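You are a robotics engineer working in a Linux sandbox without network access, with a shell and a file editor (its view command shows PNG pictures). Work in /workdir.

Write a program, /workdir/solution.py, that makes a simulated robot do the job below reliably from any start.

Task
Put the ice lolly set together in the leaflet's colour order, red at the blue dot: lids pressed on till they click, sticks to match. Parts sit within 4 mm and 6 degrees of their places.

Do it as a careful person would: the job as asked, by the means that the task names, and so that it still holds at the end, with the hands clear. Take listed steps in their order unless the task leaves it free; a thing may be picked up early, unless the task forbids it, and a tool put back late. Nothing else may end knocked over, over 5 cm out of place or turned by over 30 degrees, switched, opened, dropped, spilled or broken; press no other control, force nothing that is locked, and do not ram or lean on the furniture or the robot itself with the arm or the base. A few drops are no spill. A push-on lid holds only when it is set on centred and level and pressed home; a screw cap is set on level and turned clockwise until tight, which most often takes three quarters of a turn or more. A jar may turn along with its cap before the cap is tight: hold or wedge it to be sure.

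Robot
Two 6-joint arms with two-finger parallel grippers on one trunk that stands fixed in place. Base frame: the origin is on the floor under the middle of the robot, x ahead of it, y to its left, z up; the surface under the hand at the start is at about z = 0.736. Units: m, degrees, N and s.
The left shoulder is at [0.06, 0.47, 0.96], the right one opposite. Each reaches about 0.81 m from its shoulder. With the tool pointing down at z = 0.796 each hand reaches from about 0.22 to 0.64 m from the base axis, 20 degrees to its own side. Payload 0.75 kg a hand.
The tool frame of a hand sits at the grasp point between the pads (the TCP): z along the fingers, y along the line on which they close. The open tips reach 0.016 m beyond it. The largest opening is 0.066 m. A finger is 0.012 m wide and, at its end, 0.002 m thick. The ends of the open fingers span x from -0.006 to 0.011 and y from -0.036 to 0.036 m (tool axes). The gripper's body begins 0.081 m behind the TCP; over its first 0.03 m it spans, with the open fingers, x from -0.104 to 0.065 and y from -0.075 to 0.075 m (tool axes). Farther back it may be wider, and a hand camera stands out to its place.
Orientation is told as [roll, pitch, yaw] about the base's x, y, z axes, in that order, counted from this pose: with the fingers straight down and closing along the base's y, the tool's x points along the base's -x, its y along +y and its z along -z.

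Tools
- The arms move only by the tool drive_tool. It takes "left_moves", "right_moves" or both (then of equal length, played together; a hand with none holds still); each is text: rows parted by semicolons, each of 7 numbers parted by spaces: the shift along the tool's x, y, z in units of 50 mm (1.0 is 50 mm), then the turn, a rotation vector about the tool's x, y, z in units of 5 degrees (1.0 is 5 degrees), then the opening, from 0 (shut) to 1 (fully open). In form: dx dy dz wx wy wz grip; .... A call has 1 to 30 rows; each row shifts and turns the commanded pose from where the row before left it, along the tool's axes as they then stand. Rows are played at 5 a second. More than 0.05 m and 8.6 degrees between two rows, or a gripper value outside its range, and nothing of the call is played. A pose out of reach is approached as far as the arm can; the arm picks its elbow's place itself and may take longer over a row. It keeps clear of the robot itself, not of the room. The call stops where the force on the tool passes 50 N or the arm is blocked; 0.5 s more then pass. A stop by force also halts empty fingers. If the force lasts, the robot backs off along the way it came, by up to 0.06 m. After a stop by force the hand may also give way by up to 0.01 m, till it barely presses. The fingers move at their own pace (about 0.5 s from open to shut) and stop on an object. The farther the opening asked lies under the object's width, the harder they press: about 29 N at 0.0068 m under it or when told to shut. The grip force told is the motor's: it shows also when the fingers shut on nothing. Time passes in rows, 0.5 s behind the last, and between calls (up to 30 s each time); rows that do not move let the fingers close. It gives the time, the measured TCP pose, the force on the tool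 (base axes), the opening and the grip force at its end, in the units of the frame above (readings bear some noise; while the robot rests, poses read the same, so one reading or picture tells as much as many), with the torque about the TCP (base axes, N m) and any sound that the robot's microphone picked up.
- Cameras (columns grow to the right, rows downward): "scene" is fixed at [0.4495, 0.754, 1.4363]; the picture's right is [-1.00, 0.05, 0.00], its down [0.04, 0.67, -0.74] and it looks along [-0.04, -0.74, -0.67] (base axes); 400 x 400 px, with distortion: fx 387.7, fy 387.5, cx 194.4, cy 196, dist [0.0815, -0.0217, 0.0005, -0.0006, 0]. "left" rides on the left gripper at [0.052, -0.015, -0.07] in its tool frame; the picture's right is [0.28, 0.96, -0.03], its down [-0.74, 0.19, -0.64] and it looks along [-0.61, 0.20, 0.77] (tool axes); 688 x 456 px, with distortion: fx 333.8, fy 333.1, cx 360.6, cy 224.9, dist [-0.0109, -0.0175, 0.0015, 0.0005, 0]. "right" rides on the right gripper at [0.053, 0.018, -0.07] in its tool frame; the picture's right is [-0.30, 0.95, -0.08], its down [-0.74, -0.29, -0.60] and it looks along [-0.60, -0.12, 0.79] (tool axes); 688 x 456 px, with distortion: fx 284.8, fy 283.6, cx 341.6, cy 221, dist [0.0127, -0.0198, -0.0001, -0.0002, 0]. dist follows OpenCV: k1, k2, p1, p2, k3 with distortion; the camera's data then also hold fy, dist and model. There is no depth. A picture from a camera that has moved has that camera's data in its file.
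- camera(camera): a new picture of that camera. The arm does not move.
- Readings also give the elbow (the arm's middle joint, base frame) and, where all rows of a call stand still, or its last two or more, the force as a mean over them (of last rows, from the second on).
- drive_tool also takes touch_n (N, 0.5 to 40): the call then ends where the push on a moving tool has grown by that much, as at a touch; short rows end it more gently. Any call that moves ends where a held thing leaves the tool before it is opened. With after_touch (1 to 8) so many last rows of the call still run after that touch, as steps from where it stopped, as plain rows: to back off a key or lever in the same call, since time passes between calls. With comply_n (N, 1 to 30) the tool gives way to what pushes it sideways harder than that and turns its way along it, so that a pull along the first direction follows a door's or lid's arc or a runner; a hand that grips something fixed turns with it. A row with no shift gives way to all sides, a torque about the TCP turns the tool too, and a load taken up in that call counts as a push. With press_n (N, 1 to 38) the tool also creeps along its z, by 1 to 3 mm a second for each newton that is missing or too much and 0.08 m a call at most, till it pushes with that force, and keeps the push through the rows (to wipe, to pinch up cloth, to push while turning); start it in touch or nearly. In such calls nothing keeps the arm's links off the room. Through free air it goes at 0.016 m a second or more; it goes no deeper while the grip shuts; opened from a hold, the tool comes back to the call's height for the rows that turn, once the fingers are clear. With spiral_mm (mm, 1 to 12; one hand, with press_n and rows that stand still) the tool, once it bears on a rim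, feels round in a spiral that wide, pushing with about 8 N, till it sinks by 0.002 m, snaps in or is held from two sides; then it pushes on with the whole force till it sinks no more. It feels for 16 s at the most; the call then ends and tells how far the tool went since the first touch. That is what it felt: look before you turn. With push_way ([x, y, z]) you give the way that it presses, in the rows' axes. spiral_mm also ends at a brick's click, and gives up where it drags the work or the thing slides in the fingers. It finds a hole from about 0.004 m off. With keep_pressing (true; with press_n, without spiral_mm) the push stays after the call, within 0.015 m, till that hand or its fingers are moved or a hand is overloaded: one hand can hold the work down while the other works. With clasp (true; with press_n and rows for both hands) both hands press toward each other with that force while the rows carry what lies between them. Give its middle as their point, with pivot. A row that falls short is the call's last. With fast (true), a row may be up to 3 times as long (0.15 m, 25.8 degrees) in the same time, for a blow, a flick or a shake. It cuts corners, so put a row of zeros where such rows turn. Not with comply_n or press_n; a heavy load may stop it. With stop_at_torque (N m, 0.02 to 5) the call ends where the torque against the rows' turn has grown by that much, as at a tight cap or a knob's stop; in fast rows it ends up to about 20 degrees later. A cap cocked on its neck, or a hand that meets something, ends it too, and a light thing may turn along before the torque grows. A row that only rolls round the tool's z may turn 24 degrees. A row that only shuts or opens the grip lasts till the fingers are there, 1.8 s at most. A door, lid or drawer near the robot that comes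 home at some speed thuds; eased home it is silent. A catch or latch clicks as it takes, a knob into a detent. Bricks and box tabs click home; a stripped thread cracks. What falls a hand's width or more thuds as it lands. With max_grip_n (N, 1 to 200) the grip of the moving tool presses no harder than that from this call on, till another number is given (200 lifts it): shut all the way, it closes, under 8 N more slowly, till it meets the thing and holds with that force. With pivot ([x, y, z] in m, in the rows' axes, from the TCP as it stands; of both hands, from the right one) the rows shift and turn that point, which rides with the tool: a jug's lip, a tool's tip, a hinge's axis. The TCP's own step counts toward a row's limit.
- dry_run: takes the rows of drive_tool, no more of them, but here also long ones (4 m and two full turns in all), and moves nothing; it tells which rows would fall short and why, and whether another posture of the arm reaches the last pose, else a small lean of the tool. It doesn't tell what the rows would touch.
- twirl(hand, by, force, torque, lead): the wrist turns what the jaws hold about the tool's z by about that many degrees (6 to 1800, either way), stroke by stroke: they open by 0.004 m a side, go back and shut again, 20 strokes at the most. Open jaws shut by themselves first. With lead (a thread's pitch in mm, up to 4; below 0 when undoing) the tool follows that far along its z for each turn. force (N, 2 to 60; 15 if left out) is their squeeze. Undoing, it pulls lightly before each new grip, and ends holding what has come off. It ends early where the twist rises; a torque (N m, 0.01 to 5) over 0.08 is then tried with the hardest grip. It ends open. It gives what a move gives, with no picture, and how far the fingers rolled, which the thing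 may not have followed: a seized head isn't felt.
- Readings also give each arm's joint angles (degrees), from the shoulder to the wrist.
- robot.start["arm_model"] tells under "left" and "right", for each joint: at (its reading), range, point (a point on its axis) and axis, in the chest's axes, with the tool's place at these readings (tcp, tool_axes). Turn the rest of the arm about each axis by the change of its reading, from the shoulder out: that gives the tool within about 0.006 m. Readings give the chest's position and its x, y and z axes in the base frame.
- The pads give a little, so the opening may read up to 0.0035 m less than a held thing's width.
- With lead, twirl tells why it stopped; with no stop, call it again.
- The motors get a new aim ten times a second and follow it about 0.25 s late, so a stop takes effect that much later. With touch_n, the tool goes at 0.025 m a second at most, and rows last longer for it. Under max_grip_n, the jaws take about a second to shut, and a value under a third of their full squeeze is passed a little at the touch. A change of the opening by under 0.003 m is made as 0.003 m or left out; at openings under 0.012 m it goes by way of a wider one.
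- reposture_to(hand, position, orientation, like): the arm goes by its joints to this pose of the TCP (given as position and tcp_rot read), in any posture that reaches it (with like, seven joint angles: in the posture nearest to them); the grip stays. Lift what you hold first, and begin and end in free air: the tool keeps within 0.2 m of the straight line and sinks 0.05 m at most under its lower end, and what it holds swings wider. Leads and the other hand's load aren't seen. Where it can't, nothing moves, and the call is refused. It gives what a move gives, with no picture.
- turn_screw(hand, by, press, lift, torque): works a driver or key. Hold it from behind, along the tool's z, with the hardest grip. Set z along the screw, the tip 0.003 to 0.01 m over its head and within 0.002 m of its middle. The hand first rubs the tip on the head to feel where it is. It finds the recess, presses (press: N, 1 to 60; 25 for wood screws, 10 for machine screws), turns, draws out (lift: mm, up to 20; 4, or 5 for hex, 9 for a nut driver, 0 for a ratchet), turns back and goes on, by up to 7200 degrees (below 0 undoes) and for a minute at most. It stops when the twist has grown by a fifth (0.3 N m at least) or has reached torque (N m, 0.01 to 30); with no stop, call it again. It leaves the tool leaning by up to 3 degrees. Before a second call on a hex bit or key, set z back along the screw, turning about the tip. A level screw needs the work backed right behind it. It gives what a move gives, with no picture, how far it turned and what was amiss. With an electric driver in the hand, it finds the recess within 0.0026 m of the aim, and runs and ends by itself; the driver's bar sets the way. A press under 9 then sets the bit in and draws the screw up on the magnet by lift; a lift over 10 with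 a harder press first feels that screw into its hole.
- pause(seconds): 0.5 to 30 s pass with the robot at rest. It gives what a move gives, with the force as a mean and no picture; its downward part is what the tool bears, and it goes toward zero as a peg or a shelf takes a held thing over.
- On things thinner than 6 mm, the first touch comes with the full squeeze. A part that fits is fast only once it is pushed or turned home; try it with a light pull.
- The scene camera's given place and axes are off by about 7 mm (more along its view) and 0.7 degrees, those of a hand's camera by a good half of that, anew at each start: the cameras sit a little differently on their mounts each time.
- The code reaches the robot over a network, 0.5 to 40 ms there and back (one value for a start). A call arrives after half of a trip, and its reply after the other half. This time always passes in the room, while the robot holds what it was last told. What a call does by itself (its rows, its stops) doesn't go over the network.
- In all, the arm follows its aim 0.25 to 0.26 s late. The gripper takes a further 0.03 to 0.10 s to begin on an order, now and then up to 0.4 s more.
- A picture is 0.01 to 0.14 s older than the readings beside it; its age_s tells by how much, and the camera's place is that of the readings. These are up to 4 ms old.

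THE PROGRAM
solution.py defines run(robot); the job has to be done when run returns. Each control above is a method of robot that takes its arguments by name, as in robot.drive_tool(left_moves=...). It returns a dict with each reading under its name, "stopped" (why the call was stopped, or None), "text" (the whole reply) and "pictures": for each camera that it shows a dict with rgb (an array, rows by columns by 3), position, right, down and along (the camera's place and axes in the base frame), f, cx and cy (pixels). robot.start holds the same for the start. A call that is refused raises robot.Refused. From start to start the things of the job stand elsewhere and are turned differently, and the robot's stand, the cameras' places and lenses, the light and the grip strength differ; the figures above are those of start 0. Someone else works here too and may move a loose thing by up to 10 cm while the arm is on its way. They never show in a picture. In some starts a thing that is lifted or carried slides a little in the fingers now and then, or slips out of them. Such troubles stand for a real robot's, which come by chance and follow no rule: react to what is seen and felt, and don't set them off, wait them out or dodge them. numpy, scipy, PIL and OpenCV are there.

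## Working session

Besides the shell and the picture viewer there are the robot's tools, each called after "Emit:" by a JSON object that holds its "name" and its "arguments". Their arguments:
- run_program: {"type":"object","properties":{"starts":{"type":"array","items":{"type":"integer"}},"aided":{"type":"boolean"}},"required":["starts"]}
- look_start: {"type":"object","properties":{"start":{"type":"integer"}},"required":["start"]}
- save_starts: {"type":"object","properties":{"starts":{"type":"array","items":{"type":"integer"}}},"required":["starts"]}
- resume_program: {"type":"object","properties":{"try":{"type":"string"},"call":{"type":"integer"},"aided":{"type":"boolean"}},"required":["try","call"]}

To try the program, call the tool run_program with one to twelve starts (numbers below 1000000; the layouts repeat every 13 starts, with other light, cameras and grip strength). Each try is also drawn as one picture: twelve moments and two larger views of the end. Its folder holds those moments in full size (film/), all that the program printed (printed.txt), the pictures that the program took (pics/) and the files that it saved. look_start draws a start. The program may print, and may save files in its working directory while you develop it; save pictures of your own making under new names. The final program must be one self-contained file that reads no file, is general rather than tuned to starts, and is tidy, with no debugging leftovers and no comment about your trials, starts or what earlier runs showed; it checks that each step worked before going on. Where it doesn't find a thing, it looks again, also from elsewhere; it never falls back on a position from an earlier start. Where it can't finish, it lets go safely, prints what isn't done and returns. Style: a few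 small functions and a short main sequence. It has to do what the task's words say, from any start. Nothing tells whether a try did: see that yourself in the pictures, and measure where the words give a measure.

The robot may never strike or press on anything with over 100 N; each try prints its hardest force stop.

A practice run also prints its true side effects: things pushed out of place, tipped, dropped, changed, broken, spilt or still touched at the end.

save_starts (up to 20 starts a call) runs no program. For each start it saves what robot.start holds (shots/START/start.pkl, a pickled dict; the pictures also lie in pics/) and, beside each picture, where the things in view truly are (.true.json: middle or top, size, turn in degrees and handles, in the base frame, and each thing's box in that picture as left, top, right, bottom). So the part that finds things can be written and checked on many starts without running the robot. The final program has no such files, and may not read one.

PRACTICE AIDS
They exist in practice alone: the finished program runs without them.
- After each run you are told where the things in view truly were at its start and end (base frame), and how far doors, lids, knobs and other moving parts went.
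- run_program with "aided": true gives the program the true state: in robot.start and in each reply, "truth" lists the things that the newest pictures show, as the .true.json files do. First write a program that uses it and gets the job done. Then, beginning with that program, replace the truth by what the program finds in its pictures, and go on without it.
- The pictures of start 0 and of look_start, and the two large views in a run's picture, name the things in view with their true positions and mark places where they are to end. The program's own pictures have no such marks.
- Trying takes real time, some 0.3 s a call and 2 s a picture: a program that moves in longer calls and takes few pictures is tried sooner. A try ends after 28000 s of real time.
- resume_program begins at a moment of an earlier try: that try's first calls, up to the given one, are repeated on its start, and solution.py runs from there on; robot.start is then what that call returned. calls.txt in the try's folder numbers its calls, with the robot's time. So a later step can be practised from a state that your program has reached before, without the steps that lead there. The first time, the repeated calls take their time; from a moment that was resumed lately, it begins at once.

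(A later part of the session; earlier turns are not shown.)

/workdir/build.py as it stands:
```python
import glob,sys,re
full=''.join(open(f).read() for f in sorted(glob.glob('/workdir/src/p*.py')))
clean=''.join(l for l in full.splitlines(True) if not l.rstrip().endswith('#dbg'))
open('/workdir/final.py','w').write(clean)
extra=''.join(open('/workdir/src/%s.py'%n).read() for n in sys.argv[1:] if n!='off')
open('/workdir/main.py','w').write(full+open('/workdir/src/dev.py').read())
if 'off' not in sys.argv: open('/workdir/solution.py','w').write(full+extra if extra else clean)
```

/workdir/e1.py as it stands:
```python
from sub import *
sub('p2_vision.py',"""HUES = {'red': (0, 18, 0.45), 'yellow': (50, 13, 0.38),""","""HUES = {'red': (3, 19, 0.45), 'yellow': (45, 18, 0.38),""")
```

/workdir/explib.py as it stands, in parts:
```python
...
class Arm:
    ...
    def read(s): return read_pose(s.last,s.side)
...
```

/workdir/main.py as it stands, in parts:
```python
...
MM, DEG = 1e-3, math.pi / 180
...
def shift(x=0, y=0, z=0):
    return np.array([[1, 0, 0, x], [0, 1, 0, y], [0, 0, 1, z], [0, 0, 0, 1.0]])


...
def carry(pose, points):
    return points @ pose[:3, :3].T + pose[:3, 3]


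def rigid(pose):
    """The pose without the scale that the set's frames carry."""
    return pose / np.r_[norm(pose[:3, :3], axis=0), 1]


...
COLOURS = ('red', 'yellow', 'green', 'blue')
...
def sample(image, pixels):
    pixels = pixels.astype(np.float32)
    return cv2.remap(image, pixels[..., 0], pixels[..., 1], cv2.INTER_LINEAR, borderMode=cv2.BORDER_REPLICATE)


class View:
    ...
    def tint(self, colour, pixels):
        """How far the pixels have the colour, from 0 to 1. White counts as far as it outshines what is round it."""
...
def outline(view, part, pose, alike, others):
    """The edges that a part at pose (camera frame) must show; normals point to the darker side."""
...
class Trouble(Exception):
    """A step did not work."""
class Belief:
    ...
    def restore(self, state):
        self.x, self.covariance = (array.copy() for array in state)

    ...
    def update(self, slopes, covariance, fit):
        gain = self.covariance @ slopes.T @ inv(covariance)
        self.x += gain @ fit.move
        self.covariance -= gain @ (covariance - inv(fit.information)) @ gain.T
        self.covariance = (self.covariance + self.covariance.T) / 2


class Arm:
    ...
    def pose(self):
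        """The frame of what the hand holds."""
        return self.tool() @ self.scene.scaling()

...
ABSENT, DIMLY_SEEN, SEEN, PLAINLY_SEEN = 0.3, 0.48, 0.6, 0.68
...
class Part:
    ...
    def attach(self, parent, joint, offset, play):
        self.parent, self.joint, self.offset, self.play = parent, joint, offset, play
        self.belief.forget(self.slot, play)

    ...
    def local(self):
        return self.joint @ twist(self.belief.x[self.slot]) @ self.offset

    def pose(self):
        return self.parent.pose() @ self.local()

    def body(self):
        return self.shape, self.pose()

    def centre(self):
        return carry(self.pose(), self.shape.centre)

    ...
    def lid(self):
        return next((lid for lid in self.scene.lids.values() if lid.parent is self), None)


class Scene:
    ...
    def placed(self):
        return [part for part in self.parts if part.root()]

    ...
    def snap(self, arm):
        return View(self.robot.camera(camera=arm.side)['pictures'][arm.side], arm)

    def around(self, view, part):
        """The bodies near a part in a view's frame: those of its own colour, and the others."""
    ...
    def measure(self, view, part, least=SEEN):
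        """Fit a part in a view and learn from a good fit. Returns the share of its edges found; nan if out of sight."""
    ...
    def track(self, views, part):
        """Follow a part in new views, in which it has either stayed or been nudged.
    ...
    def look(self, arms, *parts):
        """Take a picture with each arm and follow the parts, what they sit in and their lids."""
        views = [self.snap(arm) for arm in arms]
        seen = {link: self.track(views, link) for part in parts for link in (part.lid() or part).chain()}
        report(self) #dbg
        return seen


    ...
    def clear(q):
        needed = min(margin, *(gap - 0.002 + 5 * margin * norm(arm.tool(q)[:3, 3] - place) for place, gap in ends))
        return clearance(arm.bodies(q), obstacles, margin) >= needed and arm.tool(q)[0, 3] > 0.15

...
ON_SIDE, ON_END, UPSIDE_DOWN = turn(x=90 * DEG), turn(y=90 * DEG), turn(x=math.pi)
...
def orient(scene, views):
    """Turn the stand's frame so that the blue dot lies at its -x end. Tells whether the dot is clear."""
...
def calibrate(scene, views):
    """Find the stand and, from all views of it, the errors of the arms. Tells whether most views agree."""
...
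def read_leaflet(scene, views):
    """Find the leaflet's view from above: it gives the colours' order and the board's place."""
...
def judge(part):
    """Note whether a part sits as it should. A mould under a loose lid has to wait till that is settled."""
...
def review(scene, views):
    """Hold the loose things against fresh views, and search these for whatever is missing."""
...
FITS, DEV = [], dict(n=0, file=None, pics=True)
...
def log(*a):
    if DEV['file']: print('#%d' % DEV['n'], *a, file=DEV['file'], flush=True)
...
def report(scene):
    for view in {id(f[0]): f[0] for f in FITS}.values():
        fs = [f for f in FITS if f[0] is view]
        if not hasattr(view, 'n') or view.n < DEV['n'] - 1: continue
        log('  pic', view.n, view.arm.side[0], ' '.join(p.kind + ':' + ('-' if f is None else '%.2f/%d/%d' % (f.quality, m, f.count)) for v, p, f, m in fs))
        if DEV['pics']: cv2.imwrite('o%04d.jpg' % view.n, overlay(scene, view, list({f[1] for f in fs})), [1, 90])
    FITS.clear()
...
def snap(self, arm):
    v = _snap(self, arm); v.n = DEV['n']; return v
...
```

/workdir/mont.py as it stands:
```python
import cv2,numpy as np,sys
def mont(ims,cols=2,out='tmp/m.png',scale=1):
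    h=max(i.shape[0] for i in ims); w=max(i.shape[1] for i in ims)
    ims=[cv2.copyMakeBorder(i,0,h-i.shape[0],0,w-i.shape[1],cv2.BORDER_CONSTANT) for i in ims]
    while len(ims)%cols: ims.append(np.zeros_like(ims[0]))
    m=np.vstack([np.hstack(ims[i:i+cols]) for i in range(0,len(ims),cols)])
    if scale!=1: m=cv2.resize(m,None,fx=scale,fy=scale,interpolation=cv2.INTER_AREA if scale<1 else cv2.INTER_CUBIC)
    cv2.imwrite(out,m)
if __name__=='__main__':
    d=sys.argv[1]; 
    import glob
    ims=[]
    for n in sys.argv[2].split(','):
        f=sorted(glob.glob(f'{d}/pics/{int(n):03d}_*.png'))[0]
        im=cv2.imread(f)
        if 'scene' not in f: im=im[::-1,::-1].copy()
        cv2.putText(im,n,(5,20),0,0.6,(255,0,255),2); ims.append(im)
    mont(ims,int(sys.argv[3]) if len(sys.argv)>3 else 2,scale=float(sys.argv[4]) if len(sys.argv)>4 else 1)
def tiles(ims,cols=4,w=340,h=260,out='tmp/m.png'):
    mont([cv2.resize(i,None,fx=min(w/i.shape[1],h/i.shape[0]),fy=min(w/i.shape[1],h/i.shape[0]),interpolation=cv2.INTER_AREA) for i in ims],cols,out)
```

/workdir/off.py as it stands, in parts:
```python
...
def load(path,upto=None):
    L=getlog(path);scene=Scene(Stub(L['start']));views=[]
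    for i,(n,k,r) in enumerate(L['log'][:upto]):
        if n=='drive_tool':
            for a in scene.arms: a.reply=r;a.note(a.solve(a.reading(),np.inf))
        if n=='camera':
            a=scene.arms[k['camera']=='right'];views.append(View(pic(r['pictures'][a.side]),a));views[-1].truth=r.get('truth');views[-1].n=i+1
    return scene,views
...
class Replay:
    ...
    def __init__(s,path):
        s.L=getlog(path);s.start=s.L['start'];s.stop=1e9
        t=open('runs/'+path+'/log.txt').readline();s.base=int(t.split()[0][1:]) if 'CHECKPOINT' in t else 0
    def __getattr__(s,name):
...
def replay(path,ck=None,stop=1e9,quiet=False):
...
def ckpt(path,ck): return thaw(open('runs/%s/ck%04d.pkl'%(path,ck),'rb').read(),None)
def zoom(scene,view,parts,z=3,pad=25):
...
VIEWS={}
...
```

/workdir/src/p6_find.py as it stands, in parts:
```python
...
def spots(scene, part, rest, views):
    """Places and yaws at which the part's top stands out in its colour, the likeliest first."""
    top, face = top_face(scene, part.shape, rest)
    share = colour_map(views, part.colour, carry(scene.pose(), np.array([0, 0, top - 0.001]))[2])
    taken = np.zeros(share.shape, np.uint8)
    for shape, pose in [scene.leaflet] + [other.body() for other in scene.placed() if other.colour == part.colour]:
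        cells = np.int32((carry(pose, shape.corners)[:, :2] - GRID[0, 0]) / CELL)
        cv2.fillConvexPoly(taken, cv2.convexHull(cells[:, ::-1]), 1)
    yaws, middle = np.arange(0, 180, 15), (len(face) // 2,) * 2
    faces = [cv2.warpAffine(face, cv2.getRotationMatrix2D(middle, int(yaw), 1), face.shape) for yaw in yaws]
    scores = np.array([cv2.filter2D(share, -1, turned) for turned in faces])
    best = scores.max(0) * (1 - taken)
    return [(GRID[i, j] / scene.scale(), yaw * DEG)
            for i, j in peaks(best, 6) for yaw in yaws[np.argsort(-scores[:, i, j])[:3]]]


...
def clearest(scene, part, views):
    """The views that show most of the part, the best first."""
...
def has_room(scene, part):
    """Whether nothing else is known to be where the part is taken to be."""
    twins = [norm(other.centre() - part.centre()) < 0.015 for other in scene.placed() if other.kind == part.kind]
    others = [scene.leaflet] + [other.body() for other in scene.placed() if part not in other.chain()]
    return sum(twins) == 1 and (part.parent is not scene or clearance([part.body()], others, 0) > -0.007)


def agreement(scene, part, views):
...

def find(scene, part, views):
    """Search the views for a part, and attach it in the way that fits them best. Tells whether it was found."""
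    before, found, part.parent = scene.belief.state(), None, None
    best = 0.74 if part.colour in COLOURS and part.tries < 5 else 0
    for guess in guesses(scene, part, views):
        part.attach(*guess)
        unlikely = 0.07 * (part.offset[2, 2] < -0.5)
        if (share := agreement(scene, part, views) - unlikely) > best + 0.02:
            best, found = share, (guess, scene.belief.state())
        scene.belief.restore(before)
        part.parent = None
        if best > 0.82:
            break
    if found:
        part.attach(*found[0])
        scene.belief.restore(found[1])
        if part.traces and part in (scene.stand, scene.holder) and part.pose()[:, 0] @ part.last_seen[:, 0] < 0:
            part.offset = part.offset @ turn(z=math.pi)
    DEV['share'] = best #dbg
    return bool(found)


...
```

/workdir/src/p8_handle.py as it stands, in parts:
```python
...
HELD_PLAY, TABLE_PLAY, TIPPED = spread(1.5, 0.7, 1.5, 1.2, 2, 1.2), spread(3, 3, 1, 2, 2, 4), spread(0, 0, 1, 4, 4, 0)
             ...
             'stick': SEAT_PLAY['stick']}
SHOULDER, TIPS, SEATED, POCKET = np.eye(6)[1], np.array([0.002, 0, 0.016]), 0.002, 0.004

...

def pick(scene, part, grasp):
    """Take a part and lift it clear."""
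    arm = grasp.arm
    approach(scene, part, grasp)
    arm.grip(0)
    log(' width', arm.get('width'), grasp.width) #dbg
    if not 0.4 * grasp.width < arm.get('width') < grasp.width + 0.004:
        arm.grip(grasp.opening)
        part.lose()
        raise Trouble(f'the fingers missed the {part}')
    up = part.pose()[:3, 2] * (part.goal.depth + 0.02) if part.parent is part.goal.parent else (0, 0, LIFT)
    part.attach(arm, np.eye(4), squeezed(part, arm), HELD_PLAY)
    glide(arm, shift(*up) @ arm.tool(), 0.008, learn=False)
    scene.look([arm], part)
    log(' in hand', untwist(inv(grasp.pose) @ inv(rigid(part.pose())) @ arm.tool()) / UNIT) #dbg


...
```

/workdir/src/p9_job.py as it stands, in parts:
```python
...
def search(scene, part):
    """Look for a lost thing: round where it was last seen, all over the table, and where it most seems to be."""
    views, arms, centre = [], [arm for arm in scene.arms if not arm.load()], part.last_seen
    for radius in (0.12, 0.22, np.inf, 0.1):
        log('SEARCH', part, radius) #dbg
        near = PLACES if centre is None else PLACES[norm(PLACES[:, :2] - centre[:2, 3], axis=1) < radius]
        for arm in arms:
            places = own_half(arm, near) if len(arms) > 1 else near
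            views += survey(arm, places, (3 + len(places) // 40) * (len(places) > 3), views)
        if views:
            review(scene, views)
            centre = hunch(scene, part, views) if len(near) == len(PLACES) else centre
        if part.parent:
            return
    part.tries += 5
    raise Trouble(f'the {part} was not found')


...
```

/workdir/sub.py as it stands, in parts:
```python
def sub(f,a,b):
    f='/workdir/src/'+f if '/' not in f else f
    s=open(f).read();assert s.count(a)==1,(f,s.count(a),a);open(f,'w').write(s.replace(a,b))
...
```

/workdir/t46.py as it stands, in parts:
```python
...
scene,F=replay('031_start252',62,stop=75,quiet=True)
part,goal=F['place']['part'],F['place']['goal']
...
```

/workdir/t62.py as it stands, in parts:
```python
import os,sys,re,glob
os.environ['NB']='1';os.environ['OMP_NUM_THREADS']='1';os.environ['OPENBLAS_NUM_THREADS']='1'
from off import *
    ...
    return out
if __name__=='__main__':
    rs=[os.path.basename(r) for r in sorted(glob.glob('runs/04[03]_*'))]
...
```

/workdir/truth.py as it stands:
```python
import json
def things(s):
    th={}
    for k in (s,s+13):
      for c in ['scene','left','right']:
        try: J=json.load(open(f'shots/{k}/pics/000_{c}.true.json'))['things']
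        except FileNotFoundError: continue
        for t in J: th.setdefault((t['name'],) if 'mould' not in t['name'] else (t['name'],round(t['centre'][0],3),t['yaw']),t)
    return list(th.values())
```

```bash
cd /workdir && cat >> e1.py <<'EOF'
sub('p8_handle.py','''SHOULDER, TIPS,''','''TURNED_OVER = {'mould': shift(z=85 * MM) @ UPSIDE_DOWN, 'lid': shift(z=23 * MM) @ UPSIDE_DOWN}
SHOULDER, TIPS,''')
sub('p8_handle.py','''def pick(scene, part, grasp):''','''def tell_way_up(scene, part):
    """Follow a held part that looks much the same either way up, and keep the way that a close look shows better."""
    views, offset = [scene.snap(part.parent)], part.offset
    share, state = scene.track(views, part), scene.belief.state()
    part.attach(part.parent, np.eye(4), part.local() @ TURNED_OVER[part.kind], HELD_PLAY)
    if not scene.track(views, part) > max(share, SEEN) + (0.15 if part.last_seen is None else 0.05):
        part.offset = offset
        scene.belief.restore(state)
    if part.offset is not offset: log(' TURNED OVER', part) #dbg
    report(scene) #dbg


def pick(scene, part, grasp):''')
sub('p8_handle.py','''    scene.look([arm], part)
    log(' in hand\'''','''    if part.kind in TURNED_OVER and not part.lid():
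        tell_way_up(scene, part)
    else:
        scene.look([arm], part)
    log(' in hand\'''')
EOF
python3 e1.py && python3 build.py off && cat > t63.py <<'EOF'
import os,sys,re,glob
os.environ['NB']='1';os.environ['OMP_NUM_THREADS']='1';os.environ['OPENBLAS_NUM_THREADS']='1'
from off import *
import io,contextlib
from multiprocessing import Pool
def one(r):
    cks=sorted(glob.glob('runs/%s/ck*.pkl'%r));n=int(cks[0][-8:-4]);old=ckpt(r,n);VIEWS.clear()
    buf=io.StringIO()
    with contextlib.redirect_stdout(buf): scene,F=replay(r,None,n)
    FITS.clear();bad=[]
    for p in old.parts:
        if not p.parent: bad.append('old-missing '+str(p));continue
        d=min([norm(q.centre()-p.centre())+.1*abs(rigid(q.pose())[2,2]-rigid(p.pose())[2,2]) for q in scene.placed() if str(q)==str(p)],default=9)
        if d>.005: bad.append('%s %.3f'%(p,d))
    lf=lambda t:re.findall(r'leaflet ([\d.]+)',t)
    print(r,n,DEV['n'],scene.order==old.order,lf(open('runs/'+r+'/log.txt').read()),lf(buf.getvalue()),bad,flush=True)
if __name__=='__main__':
    rs=[os.path.basename(r) for p in sys.argv[1:] for r in sorted(glob.glob('runs/'+p+'*'))]
    Pool(2).map(one,rs,1)
EOF
time timeout 570 python3 t63.py 040 043 048
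```

```text
040_start283 66 3 False ['0.65'] [] ['white stand 9.000', 'wood holder 9.000', 'white mould 9.000', 'white mould 9.000', 'white mould 9.000', 'white mould 9.000', 'red lid 9.000', 'yellow lid 9.000', 'green lid 9.000', 'blue lid 9.000', 'red stick 9.000', 'yellow stick 9.000', 'green stick 9.000', 'blue stick 9.000']
040_start285 60 3 False ['0.67'] [] ['white stand 9.000', 'wood holder 9.000', 'white mould 9.000', 'white mould 9.000', 'white mould 9.000', 'white mould 9.000', 'red lid 9.000', 'yellow lid 9.000', 'green lid 9.000', 'blue lid 9.000', 'red stick 9.000', 'yellow stick 9.000', 'green stick 9.000', 'blue stick 9.000']
040_start287 58 3 False ['0.55'] [] ['white stand 9.000', 'wood holder 9.000', 'white mould 9.000', 'white mould 9.000', 'white mould 9.000', 'white mould 9.000', 'red lid 9.000', 'yellow lid 9.000', 'green lid 9.000', 'blue lid 9.000', 'red stick 9.000', 'yellow stick 9.000', 'green stick 9.000', 'blue stick 9.000']
040_start286 60 3 False ['0.60'] [] ['white stand 9.000', 'wood holder 9.000', 'white mould 9.000', 'white mould 9.000', 'white mould 9.000', 'white mould 9.000', 'red lid 9.000', 'yellow lid 9.000', 'green lid 9.000', 'blue lid 9.000', 'red stick 9.000', 'yellow stick 9.000', 'green stick 9.000', 'blue stick 9.000']
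040_start288 59 3 False ['0.72'] [] ['white stand 9.000', 'wood holder 9.000', 'white mould 9.000', 'white mould 9.000', 'white mould 9.000', 'white mould 9.000', 'red lid 9.000', 'yellow lid 9.000', 'green lid 9.000', 'blue lid 9.000', 'red stick 9.000', 'yellow stick 9.000', 'green stick 9.000', 'blue stick 9.000']
040_start290 66 3 False ['0.53'] [] ['white stand 9.000', 'wood holder 9.000', 'white mould 9.000', 'white mould 9.000', 'white mould 9.000', 'white mould 9.000', 'red lid 9.000', 'yellow lid 9.000', 'green lid 9.000', 'blue lid 9.000', 'red stick 9.000', 'yellow stick 9.000', 'green stick 9.000', 'blue stick 9.000']
040_start291 63 3 False ['0.64'] [] ['white stand 9.000', 'wood holder 9.000', 'white mould 9.000', 'white mould 9.000', 'white mould 9.000', 'white mould 9.000', 'red lid 9.000', 'yellow lid 9.000', 'green lid 9.000', 'blue lid 9.000', 'red stick 9.000', 'yellow stick 9.000', 'green stick 9.000', 'blue stick 9.000']
040_start289 60 8 False ['0.75'] [] ['white stand 9.000', 'wood holder 9.000', 'white mould 9.000', 'white mould 9.000', 'white mould 9.000', 'white mould 9.000', 'red lid 9.000', 'yellow lid 9.000', 'green lid 9.000', 'blue lid 9.000', 'red stick 9.000', 'yellow stick 9.000', 'green stick 9.000', 'blue stick 9.000']
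040_start293 58 3 False ['0.59'] [] ['white stand 9.000', 'wood holder 9.000', 'white mould 9.000', 'white mould 9.000', 'white mould 9.000', 'white mould 9.000', 'red lid 9.000', 'yellow lid 9.000', 'green lid 9.000', 'blue lid 9.000', 'red stick 9.000', 'yellow stick 9.000', 'green stick 9.000', 'blue stick 9.000']
040_start292 63 6 False ['0.65'] [] ['white stand 9.000', 'wood holder 9.000', 'white mould 9.000', 'white mould 9.000', 'white mould 9.000', 'white mould 9.000', 'red lid 9.000', 'yellow lid 9.000', 'green lid 9.000', 'blue lid 9.000', 'red stick 9.000', 'yellow stick 9.000', 'green stick 9.000', 'blue stick 9.000']
040_start294 117 13 False ['0.48'] [] ['white stand 9.000', 'wood holder 9.000', 'white mould 9.000', 'white mould 9.000', 'white mould 9.000', 'white mould 9.000', 'red lid 9.000', 'yellow lid 9.000', 'green lid 9.000', 'blue lid 9.000', 'red stick 9.000', 'yellow stick 9.000', 'green stick 9.000', 'blue stick 9.000']
040_start297 60 11 False ['0.64'] [] ['white stand 9.000', 'wood holder 9.000', 'white mould 9.000', 'white mould 9.000', 'white mould 9.000', 'white mould 9.000', 'red lid 9.000', 'yellow lid 9.000', 'green lid 9.000', 'blue lid 9.000', 'red stick 9.000', 'yellow stick 9.000', 'green stick 9.000', 'blue stick 9.000']
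043_start295 60 3 False ['0.58'] [] ['white stand 9.000', 'wood holder 9.000', 'white mould 9.000', 'white mould 9.000', 'white mould 9.000', 'white mould 9.000', 'red lid 9.000', 'yellow lid 9.000', 'green lid 9.000', 'blue lid 9.000', 'red stick 9.000', 'yellow stick 9.000', 'green stick 9.000', 'blue stick 9.000']
043_start296 62 3 False ['0.67'] [] ['white stand 9.000', 'wood holder 9.000', 'white mould 9.000', 'white mould 9.000', 'white mould 9.000', 'white mould 9.000', 'red lid 9.000', 'yellow lid 9.000', 'green lid 9.000', 'blue lid 9.000', 'red stick 9.000', 'yellow stick 9.000', 'green stick 9.000', 'blue stick 9.000']
043_start298 65 3 False ['0.64'] [] ['white stand 9.000', 'wood holder 9.000', 'white mould 9.000', 'white mould 9.000', 'white mould 9.000', 'white mould 9.000', 'red lid 9.000', 'yellow lid 9.000', 'green lid 9.000', 'blue lid 9.000', 'red stick 9.000', 'yellow stick 9.000', 'green stick 9.000', 'blue stick 9.000']
043_start299 56 3 False ['0.67'] [] ['white stand 9.000', 'wood holder 9.000', 'white mould 9.000', 'white mould 9.000', 'white mould 9.000', 'white mould 9.000', 'red lid 9.000', 'yellow lid 9.000', 'green lid 9.000', 'blue lid 9.000', 'red stick 9.000', 'yellow stick 9.000', 'green stick 9.000', 'blue stick 9.000']
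043_start300 115 3 False ['0.69'] [] ['white stand 9.000', 'wood holder 9.000', 'white mould 9.000', 'white mould 9.000', 'white mould 9.000', 'white mould 9.000', 'red lid 9.000', 'yellow lid 9.000', 'green lid 9.000', 'blue lid 9.000', 'red stick 9.000', 'yellow stick 9.000', 'green stick 9.000', 'blue stick 9.000']
043_start301 59 6 False ['0.68'] [] ['white stand 9.000', 'wood holder 9.000', 'white mould 9.000', 'white mould 9.000', 'white mould 9.000', 'white mould 9.000', 'red lid 9.000', 'yellow lid 9.000', 'green lid 9.000', 'blue lid 9.000', 'red stick 9.000', 'yellow stick 9.000', 'green stick 9.000', 'blue stick 9.000']
043_start302 118 9 False ['0.77'] [] ['white stand 9.000', 'wood holder 9.000', 'white mould 9.000', 'white mould 9.000', 'white mould 9.000', 'white mould 9.000', 'red lid 9.000', 'yellow lid 9.000', 'green lid 9.000', 'blue lid 9.000', 'red stick 9.000', 'yellow stick 9.000', 'green stick 9.000', 'blue stick 9.000']
043_start303 64 3 False ['0.64'] [] ['white stand 9.000', 'wood holder 9.000', 'white mould 9.000', 'white mould 9.000', 'white mould 9.000', 'white mould 9.000', 'red lid 9.000', 'yellow lid 9.000', 'green lid 9.000', 'blue lid 9.000', 'red stick 9.000', 'yellow stick 9.000', 'green stick 9.000', 'blue stick 9.000']
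043_start304 72 3 False ['0.67'] [] ['white stand 9.000', 'wood holder 9.000', 'white mould 9.000', 'white mould 9.000', 'white mould 9.000', 'white mould 9.000', 'red lid 9.000', 'yellow lid 9.000', 'green lid 9.000', 'blue lid 9.000', 'red stick 9.000', 'yellow stick 9.000', 'green stick 9.000', 'blue stick 9.000']
043_start305 58 3 False ['0.64'] [] ['white stand 9.000', 'wood holder 9.000', 'white mould 9.000', 'white mould 9.000', 'white mould 9.000', 'white mould 9.000', 'red lid 9.000', 'yellow lid 9.000', 'green lid 9.000', 'blue lid 9.000', 'red stick 9.000', 'yellow stick 9.000', 'green stick 9.000', 'blue stick 9.000']
043_start306 61 3 False ['0.55'] [] ['white stand 9.000', 'wood holder 9.000', 'white mould 9.000', 'white mould 9.000', 'white mould 9.000', 'white mould 9.000', 'red lid 9.000', 'yellow lid 9.000', 'green lid 9.000', 'blue lid 9.000', 'red stick 9.000', 'yellow stick 9.000', 'green stick 9.000', 'blue stick 9.000']
048_start319 57 3 False ['0.56'] [] ['white stand 9.000', 'wood holder 9.000', 'white mould 9.000', 'white mould 9.000', 'white mould 9.000', 'white mould 9.000', 'red lid 9.000', 'yellow lid 9.000', 'green lid 9.000', 'blue lid 9.000', 'red stick 9.000', 'yellow stick 9.000', 'green stick 9.000', 'blue stick 9.000']
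043_start307 121 6 False ['0.59'] [] ['white stand 9.000', 'wood holder 9.000', 'white mould 9.000', 'white mould 9.000', 'white mould 9.000', 'white mould 9.000', 'red lid 9.000', 'yellow lid 9.000', 'green lid 9.000', 'blue lid 9.000', 'red stick 9.000', 'yellow stick 9.000', 'green stick 9.000', 'blue stick 9.000']
real	0m7.970s
user	0m14.623s
sys	0m0.379s
```

```bash
cd /workdir && cat > t63.py <<'EOF'
import os,sys,re,glob
os.environ['NB']='1';os.environ['OMP_NUM_THREADS']='1';os.environ['OPENBLAS_NUM_THREADS']='1'
from off import *
import io,contextlib
from multiprocessing import Pool
def one(r):
    cks=sorted(glob.glob('runs/%s/ck*.pkl'%r));n=int(cks[0][-8:-4]);old=ckpt(r,n)
    buf=io.StringIO();DEV.update(file=buf,pics=False)
    scene,views=load(r,n);views=views[:22]
    ok=calibrate(scene,views) and orient(scene,views) and read_leaflet(scene,views)
    if not ok: print(r,n,'explore needs more');return
    review(scene,views)
    FITS.clear();bad=[]
    for p in old.parts:
        if not p.parent: bad.append('old-missing '+str(p));continue
        d=min([norm(q.centre()-p.centre())+.1*abs(rigid(q.pose())[2,2]-rigid(p.pose())[2,2]) for q in scene.placed() if str(q)==str(p)],default=9)
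        if d>.008: bad.append('%s %.3f'%(p,d))
    lf=lambda t:re.findall(r'leaflet ([\d.]+)',t)
    print(r,n,scene.order==old.order,lf(open('runs/'+r+'/log.txt').read()),lf(buf.getvalue()),bad[:4],flush=True)
if __name__=='__main__':
    rs=[os.path.basename(r) for p in sys.argv[1:] for r in sorted(glob.glob('runs/'+p+'*'))]
    Pool(2).map(one,rs,1)
EOF
time timeout 570 python3 t63.py 040 043 048
```

```text
040_start285 60 True ['0.67'] ['0.67'] []
040_start283 66 True ['0.65'] ['0.68'] []
040_start286 60 True ['0.60'] ['0.60'] []
040_start287 58 explore needs more
040_start288 59 True ['0.72'] ['0.73'] []
040_start289 60 True ['0.75'] ['0.75'] []
040_start290 66 True ['0.53'] ['0.54'] []
040_start292 63 True ['0.65'] ['0.67'] []
040_start291 63 True ['0.64'] ['0.65'] ['yellow stick 0.164']
040_start293 58 True ['0.59'] ['0.59'] []
040_start294 117 explore needs more
040_start297 60 True ['0.64'] ['0.64'] []
043_start295 60 True ['0.58'] ['0.60'] []
043_start296 62 True ['0.67'] ['0.68'] []
043_start298 65 True ['0.64'] ['0.65'] []
043_start299 56 True ['0.67'] ['0.68'] []
043_start300 115 explore needs more
043_start301 59 True ['0.68'] ['0.69'] []
043_start302 118 explore needs more
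043_start303 64 True ['0.64'] ['0.65'] []
043_start305 58 True ['0.64'] ['0.65'] []
043_start304 72 True ['0.67'] ['0.67'] ['yellow lid 0.205']
043_start306 61 True ['0.55'] ['0.57'] []
043_start307 121 explore needs more
048_start319 57 True ['0.56'] ['0.58'] []
real	2m21.022s
user	4m21.847s
sys	0m9.870s
```

```bash
cd /workdir && cat > t64.py <<'EOF'
import os,sys,re,glob
os.environ['NB']='1'
from off import *
for r in sys.argv[1:]:
    cks=sorted(glob.glob('runs/%s/ck*.pkl'%r));n=int(cks[0][-8:-4]);old=ckpt(r,n)
    DEV.update(file=sys.stdout,pics=False)
    scene,views=load(r,n);views=views[:22]
    c=calibrate(scene,views);print(r,'calibrate',c)
    if c and orient(scene,views) and read_leaflet(scene,views):
        review(scene,views)
        print([(str(p),(p.centre()/MM).round(),rigid(p.pose())[2,2].round(1)) for p in old.parts if p.colour=='yellow'])
EOF
python3 t64.py 040_start287 040_start291 043_start304 | grep -v mould; grep "found" runs/040_start291/log.txt | grep stick
```

```text
040_start287 calibrate True
#58  dot [0.00 0.50]
040_start291 calibrate True
#63  dot [2.05 0.00]
#63  leaflet 0.65 ['red', 'yellow', 'green', 'blue'] [715.30 -80.68] [  3.53 -28.78]
#63  found wood holder on table [591.57  -2.54 768.76] [-0.00 -0.00  1.00] 0.83
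#63  found red lid on table [ 545.36 -140.04  758.22] [ 0.00 -0.00  1.00] 0.96
#63  found yellow lid on table [ 707.52 -246.34  757.74] [-0.00 -0.00  1.00] 0.95
#63  found green lid on table [ 292.98 -209.56  757.11] [-0.00  0.00  1.00] 0.93
#63  found blue lid on table [ 418.08 -303.86  756.21] [ 0.00 -0.00  1.00] 0.96
#63  found yellow stick on table [568.98 -47.04 751.22] [-0.04  1.00  0.01] 0.81
#63  found green stick on wood holder [598.53  70.35 806.45] [0.00 0.02 1.00] 0.86
#63  found blue stick on wood holder [593.21  21.56 806.40] [-0.00 -0.03  1.00] 0.89
#63  found red stick on wood holder [592.48 -26.50 807.09] [0.00 0.03 1.00] 0.80
[('yellow lid', array([ 707.00, -247.00,  756.00]), np.float64(1.0)), ('yellow stick', array([591.00, -74.00, 805.00]), np.float64(1.0))]
043_start304 calibrate True
#72  dot [1.89 0.00]
#72  leaflet 0.67 ['red', 'yellow', 'green', 'blue'] [716.16 -81.32] [  4.11 -29.21]
#72  found wood holder on table [591.25  -1.03 768.00] [-0.00 -0.00  1.00] 0.83
#72  found red lid on table [ 545.70 -138.96  757.35] [ 0.00 -0.00  1.00] 0.99
#72  found yellow lid on table [ 707.18 -245.02  757.06] [-0.00 -0.00  1.00] 0.76
#72  found green lid on table [ 293.71 -209.47  757.04] [-0.00  0.00  1.00] 0.98
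#72  found blue lid on table [ 419.11 -302.79  756.38] [-0.00 -0.00  1.00] 0.98
#72  found red stick on wood holder [592.67 -25.66 806.62] [0.00 0.04 1.00] 0.81
#72  found yellow stick on wood holder [589.50 -75.56 806.84] [0.00 0.03 1.00] 0.96
#72  found green stick on wood holder [598.48  72.19 806.23] [0.00 0.03 1.00] 0.94
#72  found blue stick on wood holder [592.79  22.86 806.77] [ 0.00 -0.03  1.00] 0.88
[('yellow lid', array([ 711.00, -249.00,  755.00]), np.float64(-1.0)), ('yellow stick', array([590.00, -76.00, 806.00]), np.float64(1.0))]
#63  found yellow stick on wood holder [591.60 -74.64 804.81] [-0.00  0.02  1.00] 0.82
#63  found green stick on wood holder [598.08  70.51 806.37] [0.00 0.02 1.00] 0.86
#63  found blue stick on wood holder [592.81  21.52 806.32] [ 0.00 -0.03  1.00] 0.89
#63  found red stick on wood holder [591.56 -26.68 808.19] [-0.01  0.01  1.00] 0.85
```

```bash
cd /workdir && cat > e1.py <<'EOF'
from sub import *
sub('p6_find.py','''    for shape, pose in [scene.leaflet] + [other.body() for other in scene.placed() if other.colour == part.colour]:''','''    alike = [other.body() for other in scene.placed() if other.colour in (part.colour, 'wood')]
    for shape, pose in [scene.leaflet] + alike:''')
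sub('p6_find.py','''    """Whether nothing else is known to be where the part is taken to be."""
''','''    """Whether nothing else is known to be where the part is taken to be."""
    holder = scene.holder
    if part is not holder and part.parent is scene and holder.parent:
        if (abs(carry(inv(holder.pose()), part.centre())) < holder.shape.high)[:2].all():
            return False
''')
EOF
python3 e1.py; python3 build.py off; cat > t65.py <<'EOF'
import os,sys,re,glob
os.environ['NB']='1'
from off import *
r=sys.argv[1]
cks=sorted(glob.glob('runs/%s/ck*.pkl'%r));n=int(cks[0][-8:-4])
DEV.update(file=None,pics=False)
scene,views=load(r,n)
calibrate(scene,views) and orient(scene,views) and read_leaflet(scene,views);review(scene,views)
ims=[]
for p in (scene.lids['yellow'],scene.sticks['yellow']):
  print(p,p.parent,rigid(p.pose())[2,2])
  for v in clearest(scene,p,views)[:6]:
    q=scene.measure(v,p);e=outline(v,p,inv(v.pose)@p.pose(),*scene.around(v,p))
    px=(e.pixels-e.normals)[None];hsv=sample(cv2.cvtColor(cv2.GaussianBlur(np.float32(v.rgb),(0,0),.7),cv2.COLOR_RGB2HSV),px)[0]
    print(v.n,'q %.2f tint %.2f'%(q,v.tint('yellow',px).mean()),np.percentile(hsv,[20,50,80],axis=0).T.ravel())
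    ims.append(zoom(scene,v,[p],4,12))
tiles(ims,6,220,200)
EOF
python3 t65.py 043_start304
```

```text
Traceback (most recent call last):
  File "/workdir/t65.py", line 11, in <module>
    print(p,p.parent,rigid(p.pose())[2,2])
                           ~~~~~~^^
  File "/workdir/main.py", line 643, in pose
    return self.parent.pose() @ self.local()
           ^^^^^^^^^^^^^^^^
AttributeError: 'NoneType' object has no attribute 'pose'
```

View /workdir/tmp/m.png

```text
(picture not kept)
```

```bash
cd /workdir && sed -i "s/^ims=\[\]/ims=[]\nif not scene.lids['yellow'].parent: scene.lids['yellow'].attach(scene,shift(.707\/scene.scale(),-.245\/scene.scale()),turn(z=134*DEG),spread(3,3,.2,.1,.1,4))/" t65.py && python3 t65.py 043_start304
```

```text
yellow lid table 1.0
72 q 0.65 tint 0.51 [ 30.95  32.66  34.63   0.23   0.28   0.34 203.49 219.06 228.17]
70 q 0.71 tint 0.63 [ 31.96  33.48  41.27   0.25   0.32   0.54 159.73 231.61 236.77]
67 q 0.73 tint 0.73 [ 34.03  35.13  40.73   0.28   0.35   0.55 184.77 235.49 241.42]
57 q 0.82 tint 0.65 [ 34.16  35.74  37.47   0.26   0.33   0.38 203.54 246.17 250.87]
64 q 0.68 tint 0.65 [ 32.38  34.31  36.60   0.24   0.34   0.40 232.67 245.48 250.02]
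52 q 0.74 tint 0.72 [ 33.70  34.61  36.25   0.28   0.35   0.40 221.29 234.18 241.05]
yellow stick wood holder 0.9993752714064147
27 q 1.00 tint 0.97 [ 46.80  49.71  52.96   0.58   0.71   0.80 211.71 222.82 234.59]
72 q 0.83 tint 0.94 [ 38.68  43.95  44.63   0.48   0.75   0.85 217.16 229.88 240.27]
52 q 0.88 tint 0.94 [ 38.21  41.61  42.85   0.49   0.70   0.76 216.35 233.31 240.86]
22 q 1.00 tint 1.00 [ 47.25  49.89  53.07   0.71   0.75   0.81 211.07 223.31 226.69]
70 q 0.98 tint 0.81 [ 37.92  40.30  46.18   0.32   0.51   0.82 235.61 250.75 254.91]
```

View /workdir/tmp/m.png

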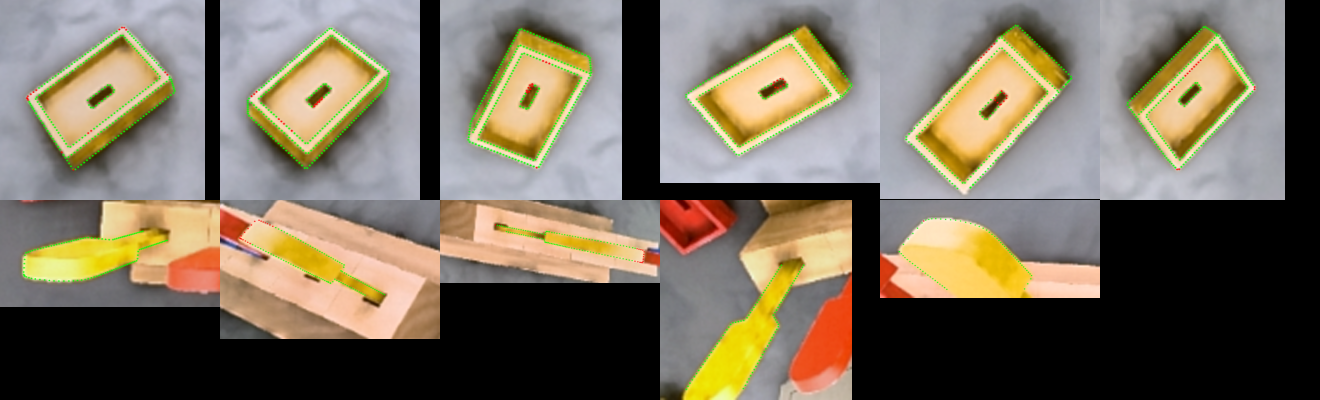

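```bash
cd /workdir && cat > e1.py <<'EOF'
from sub import *
sub('p6_find.py','def find(scene, part, views):','def find(scene, part, views, picky=True):')
sub('p6_find.py','best = 0.74 if part.colour in COLOURS','best = 0.74 if picky and part.colour in COLOURS')
sub('p9_job.py','''    part.tries += 5
    raise Trouble(f'the {part} was not found')
''','''    if not views or not find(scene, part, views, picky=False):
        part.tries += 5
        raise Trouble(f'the {part} was not found')
    log(' LAX', part, 'on', part.parent, part.centre() / MM, rigid(part.pose())[2, :3], '%.2f' % DEV['share']) #dbg
    judge(part)
''')
EOF
python3 e1.py; python3 build.py off; time timeout 575 python3 t63.py 040 043 038 031 023 022 2>&1 | grep -v "True .* \[\]$"
```

```text
040_start287 58 explore needs more
040_start294 117 explore needs more
043_start300 115 explore needs more
043_start302 118 explore needs more
043_start304 72 True ['0.67'] ['0.67'] ['yellow lid 0.205']
038_start261 56 True ['0.60'] ['0.62'] ['green stick 0.009']
043_start307 121 explore needs more
038_start258 118 explore needs more
038_start260 78 True ['0.65'] ['0.67'] ['yellow stick 9.000']
038_start265 118 explore needs more
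038_start266 133 True ['0.61'] ['0.61'] ['yellow lid 9.000']
038_start269 62 explore needs more
031_start247 78 True [] ['0.46'] ['yellow stick 9.000']
031_start255 62 False [] ['0.65'] []
023_start222 61 True [] ['0.57'] ['wood holder 9.000', 'red stick 9.000', 'yellow stick 9.000', 'green stick 9.000']
023_start232 120 explore needs more
023_start235 63 True [] ['0.63'] ['green stick 0.009']
023_start236 139 explore needs more
022_start188 116 explore needs more
real	7m24.947s
user	13m51.334s
sys	0m34.736s
```

```bash
cd /workdir && python3 t64.py 023_start222 038_start266 2>&1 | grep -v mould | cut -c1-160; grep "found\|SEARCH" runs/023_start222/log.txt | grep -v mould | head -4;  grep "found\|SEARCH\|explore" runs/038_start266/log.txt | grep "yellow\|SEARCH\|explore"; python3 build.py dev go
```

```text
023_start222 calibrate True
#61  dot [0.00 0.67]
#61  leaflet 0.57 ['red', 'yellow', 'green', 'blue'] [ 676.06 -256.22] [ -0.96 -27.48]
#61  found red lid on table [ 502.87 -344.64  742.73] [ 0.00 -0.00  1.00] 0.98
#61  found yellow lid on table [ 399.53 -289.30  741.55] [-0.00 -0.00  1.00] 0.97
#61  found green lid on table [ 380.07 -387.94  740.41] [-0.00 -0.00  1.00] 0.96
#61  found blue lid on table [ 595.33 -297.98  739.99] [0.00 0.00 1.00] 0.95
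[('yellow lid', array([ 400.00, -290.00,  738.00]), np.float64(1.0)), ('yellow stick', array([ 602.00, -214.00,  789.00]), np.float64(1.0))]
038_start266 calibrate True
#133  dot [0.00 1.01]
#133  leaflet 0.61 ['red', 'yellow', 'green', 'blue'] [701.57  15.03] [  1.05 -29.98]
#133  found wood holder on table [510.37  10.18 758.98] [-0.00  0.00  1.00] 0.88
#133  found red lid on table [ 540.34 -159.51  749.10] [ 0.00 -0.00  1.00] 0.83
#133  found green lid on table [ 564.33 -280.92  748.85] [-0.00  0.00  1.00] 0.96
#133  found blue lid on table [ 467.91 -229.08  748.71] [-0.00 -0.00  1.00] 0.88
#133  found red stick on wood holder [524.75  -7.67 797.83] [-0.01  0.03  1.00] 0.96
#133  found yellow stick on wood holder [551.31 -46.34 797.57] [-0.01  0.04  1.00] 0.95
#133  found green stick on wood holder [471.81  69.64 797.75] [-0.00  0.03  1.00] 1.00
#133  found blue stick on wood holder [495.35  28.86 798.41] [-0.01 -0.04  1.00] 0.97
[('yellow lid', array([ 677.00, -202.00,  747.00]), np.float64(1.0)), ('yellow stick', array([551.00, -47.00, 796.00]), np.float64(1.0))]
#61  found wood holder on table [ 584.24 -140.37  751.11] [-0.00 -0.00  1.00] 0.79
#61  found red lid on table [ 504.30 -342.41  740.65] [-0.00 -0.00  1.00] 0.90
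#61  found yellow lid on table [ 400.09 -288.61  739.93] [-0.00 -0.00  1.00] 0.97
#61  found green lid on table [ 380.64 -387.27  739.24] [-0.00 -0.00  1.00] 0.96
#59 explore True 22 0.9406158829409952
#59  found yellow stick on wood holder [551.27 -46.42 797.59] [-0.01  0.04  1.00] 0.95
#59 SEARCH yellow lid 0.12
#67 SEARCH yellow lid 0.22
#89 SEARCH yellow lid inf
#125 SEARCH yellow lid 0.1
#133  found yellow lid on table [ 676.83 -201.95  746.65] [-0.00 -0.00  1.00] 0.84
```

Emit:
{"name": "run_program", "arguments": {"starts": [331,304,222,266]}}

```text
start 331: the program ran to its end; ended at 995 s after 763 calls; force stops 0; side effects: none; picture: runs/053_start331/film.png
truly, at the start (base frame, m): lolly stand middle [0.3, 0.089, 0.763], turned -82.0 degrees; lolly mould middle [0.429, 0.297, 0.78], turned -76.0 degrees; red lolly stick middle [0.523, -0.005, 0.798], turned 125.0 degrees; lolly mould middle [0.6, 0.452, 0.78], turned -81.0 degrees; yellow lolly stick middle [0.55, -0.044, 0.798], turned -55.0 degrees; lolly mould middle [0.452, 0.38, 0.78], turned -114.0 degrees; green lolly stick middle [0.47, 0.072, 0.798], turned -55.0 degrees; lolly mould middle [0.547, 0.213, 0.78], turned 115.0 degrees; blue lolly stick middle [0.494, 0.032, 0.798], turned 125.0 degrees; red drip lid middle [0.538, -0.154, 0.748], turned 25.0 degrees; yellow drip lid middle [0.678, -0.196, 0.748], turned -34.0 degrees; green drip lid middle [0.565, -0.277, 0.748], turned -59.0 degrees; blue drip lid middle [0.468, -0.225, 0.748], turned 96.0 degrees; stick holder middle [0.509, 0.013, 0.758], turned -55.0 degrees; leaflet middle [0.76, 0.162, 0.877], turned -88.0 degrees
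truly, at the end (base frame, m): lolly stand middle [0.304, 0.087, 0.763], turned -84.0 degrees; lolly mould middle [0.307, 0.055, 0.784], turned -84.0 degrees; red lolly stick middle [0.293, 0.186, 0.817], turned 94.0 degrees; lolly mould middle [0.301, 0.121, 0.784], turned -84.0 degrees; yellow lolly stick middle [0.301, 0.121, 0.817], turned -84.0 degrees; lolly mould middle [0.293, 0.186, 0.784], turned 96.0 degrees; green lolly stick middle [0.307, 0.055, 0.817], turned -81.0 degrees; lolly mould middle [0.314, -0.011, 0.784], turned 96.0 degrees; blue lolly stick middle [0.314, -0.011, 0.817], turned 96.0 degrees; red drip lid middle [0.293, 0.186, 0.827], turned 95.0 degrees; yellow drip lid middle [0.301, 0.121, 0.827], turned -84.0 degrees; green drip lid middle [0.307, 0.055, 0.827], turned 97.0 degrees; blue drip lid middle [0.314, -0.011, 0.827], turned 96.0 degrees
The lolly set is put together.

start 304: the program ran to its end; ended at 957 s after 678 calls; force stops 0; side effects: none; picture: runs/053_start304/film.png
truly, at the start (base frame, m): lolly stand middle [0.408, -0.062, 0.771], turned 97.0 degrees; lolly mould middle [0.38, 0.119, 0.788], turned -153.0 degrees; red lolly stick middle [0.597, -0.03, 0.807], turned 86.0 degrees; lolly mould middle [0.423, 0.259, 0.788], turned -15.0 degrees; yellow lolly stick middle [0.594, -0.08, 0.807], turned -94.0 degrees; lolly mould middle [0.526, 0.059, 0.788], turned -107.0 degrees; green lolly stick middle [0.603, 0.068, 0.807], turned -94.0 degrees; lolly mould middle [0.529, 0.186, 0.788], turned -25.0 degrees; blue lolly stick middle [0.597, 0.019, 0.807], turned 86.0 degrees; red drip lid middle [0.55, -0.143, 0.754], turned 11.0 degrees; yellow drip lid middle [0.712, -0.251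, 0.754], turned 134.0 degrees; green drip lid middle [0.298, -0.212, 0.754], turned 138.0 degrees; blue drip lid middle [0.423, -0.308, 0.754], turned 49.0 degrees; stick holder middle [0.597, -0.006, 0.765], turned -94.0 degrees
truly, at the end (base frame, m): lolly stand middle [0.401, -0.059, 0.771], turned 97.0 degrees; lolly mould middle [0.415, -0.161, 0.793], turned -82.0 degrees; red lolly stick middle [0.415, -0.161, 0.827], turned 97.0 degrees; lolly mould middle [0.397, -0.025, 0.793], turned -83.0 degrees; yellow lolly stick middle [0.406, -0.093, 0.827], turned -80.0 degrees; lolly mould middle [0.388, 0.044, 0.793], turned -82.0 degrees; green lolly stick middle [0.397, -0.025, 0.827], turned -82.0 degrees; lolly mould middle [0.406, -0.093, 0.793], turned -82.0 degrees; blue lolly stick middle [0.389, 0.044, 0.827], turned 96.0 degrees; red drip lid middle [0.415, -0.161, 0.838], turned 97.0 degrees; yellow drip lid middle [0.406, -0.093, 0.838], turned 98.0 degrees; green drip lid middle [0.397, -0.025, 0.838], turned 98.0 degrees; blue drip lid middle [0.388, 0.044, 0.838], turned 96.0 degrees
green lid: the green lid is not where it was
The lolly set is put together.

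start 222: the program ran to its end; ended at 1065 s after 996 calls; force stops 0; side effects: none; picture: runs/053_start222/film.png
truly, at the start (base frame, m): lolly stand middle [0.393, -0.069, 0.758], turned -38.0 degrees; lolly mould middle [0.477, 0.062, 0.775], turned 50.0 degrees; red lolly stick middle [0.579, -0.124, 0.794], turned -79.0 degrees; lolly mould middle [0.414, 0.159, 0.775], turned 104.0 degrees; yellow lolly stick middle [0.602, -0.22, 0.794], turned -79.0 degrees; lolly mould middle [0.584, 0.28, 0.775], turned 173.0 degrees; green lolly stick middle [0.575, -0.174, 0.794], turned -69.0 degrees; lolly mould middle [0.464, 0.301, 0.775], turned -9.0 degrees; blue lolly stick middle [0.573, -0.076, 0.794], turned -79.0 degrees; red drip lid middle [0.504, -0.349, 0.742], turned -2.0 degrees; yellow drip lid middle [0.401, -0.292, 0.742], turned -161.0 degrees; green drip lid middle [0.38, -0.39, 0.742], turned -43.0 degrees; blue drip lid middle [0.594, -0.303, 0.742], turned -177.0 degrees; stick holder middle [0.586, -0.148, 0.752], turned -79.0 degrees; leaflet middle [0.748, -0.139, 0.859], turned -93.0 degrees
truly, at the end (base frame, m): lolly stand middle [0.367, -0.052, 0.758], turned -35.0 degrees; lolly mould middle [0.451, -0.111, 0.78], turned -35.0 degrees; red lolly stick middle [0.283, 0.006, 0.814], turned -36.0 degrees; lolly mould middle [0.283, 0.007, 0.78], turned 145.0 degrees; yellow lolly stick middle [0.34, -0.032, 0.814], turned -35.0 degrees; lolly mould middle [0.396, -0.072, 0.78], turned 145.0 degrees; green lolly stick middle [0.396, -0.072, 0.814], turned -35.0 degrees; lolly mould middle [0.34, -0.032, 0.78], turned -35.0 degrees; blue lolly stick middle [0.451, -0.11, 0.814], turned -34.0 degrees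; red drip lid middle [0.283, 0.007, 0.824], turned 145.0 degrees; yellow drip lid middle [0.34, -0.032, 0.824], turned -35.0 degrees; green drip lid middle [0.396, -0.072, 0.824], turned -35.0 degrees; blue drip lid middle [0.451, -0.111, 0.824], turned 145.0 degrees
white mould: the white mould does not go in
The lolly set is put together.

start 266: the program ran to its end; ended at 1271 s after 819 calls; force stops 0; side effects: none; picture: runs/053_start266/film.png
truly, at the start (base frame, m): lolly stand middle [0.3, 0.089, 0.763], turned -82.0 degrees; lolly mould middle [0.43, 0.296, 0.78], turned -76.0 degrees; red lolly stick middle [0.523, -0.005, 0.798], turned 125.0 degrees; lolly mould middle [0.6, 0.452, 0.78], turned -81.0 degrees; yellow lolly stick middle [0.55, -0.044, 0.798], turned -55.0 degrees; lolly mould middle [0.452, 0.38, 0.78], turned -114.0 degrees; green lolly stick middle [0.47, 0.072, 0.798], turned -55.0 degrees; lolly mould middle [0.547, 0.213, 0.78], turned 115.0 degrees; blue lolly stick middle [0.494, 0.032, 0.798], turned 125.0 degrees; red drip lid middle [0.538, -0.154, 0.748], turned 25.0 degrees; yellow drip lid middle [0.678, -0.196, 0.748], turned -34.0 degrees; green drip lid middle [0.564, -0.277, 0.748], turned -59.0 degrees; blue drip lid middle [0.468, -0.226, 0.748], turned 95.0 degrees; stick holder middle [0.509, 0.013, 0.758], turned -55.0 degrees; leaflet middle [0.76, 0.161, 0.877], turned -88.0 degrees
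truly, at the end (base frame, m): lolly stand middle [0.294, 0.095, 0.763], turned -81.0 degrees; lolly mould middle [0.309, -0.002, 0.784], turned -81.0 degrees; red lolly stick middle [0.28, 0.192, 0.817], turned 99.0 degrees; lolly mould middle [0.28, 0.192, 0.784], turned -81.0 degrees; yellow lolly stick middle [0.29, 0.128, 0.817], turned -80.0 degrees; lolly mould middle [0.29, 0.127, 0.784], turned -81.0 degrees; green lolly stick middle [0.3, 0.063, 0.817], turned -80.0 degrees; lolly mould middle [0.3, 0.063, 0.784], turned 99.0 degrees; blue lolly stick middle [0.308, -0.002, 0.817], turned 101.0 degrees; red drip lid middle [0.28, 0.192, 0.827], turned 99.0 degrees; yellow drip lid middle [0.29, 0.127, 0.827], turned 99.0 degrees; green drip lid middle [0.3, 0.063, 0.827], turned 101.0 degrees; blue drip lid middle [0.309, -0.002, 0.827], turned 100.0 degrees
The lolly set is put together.
```

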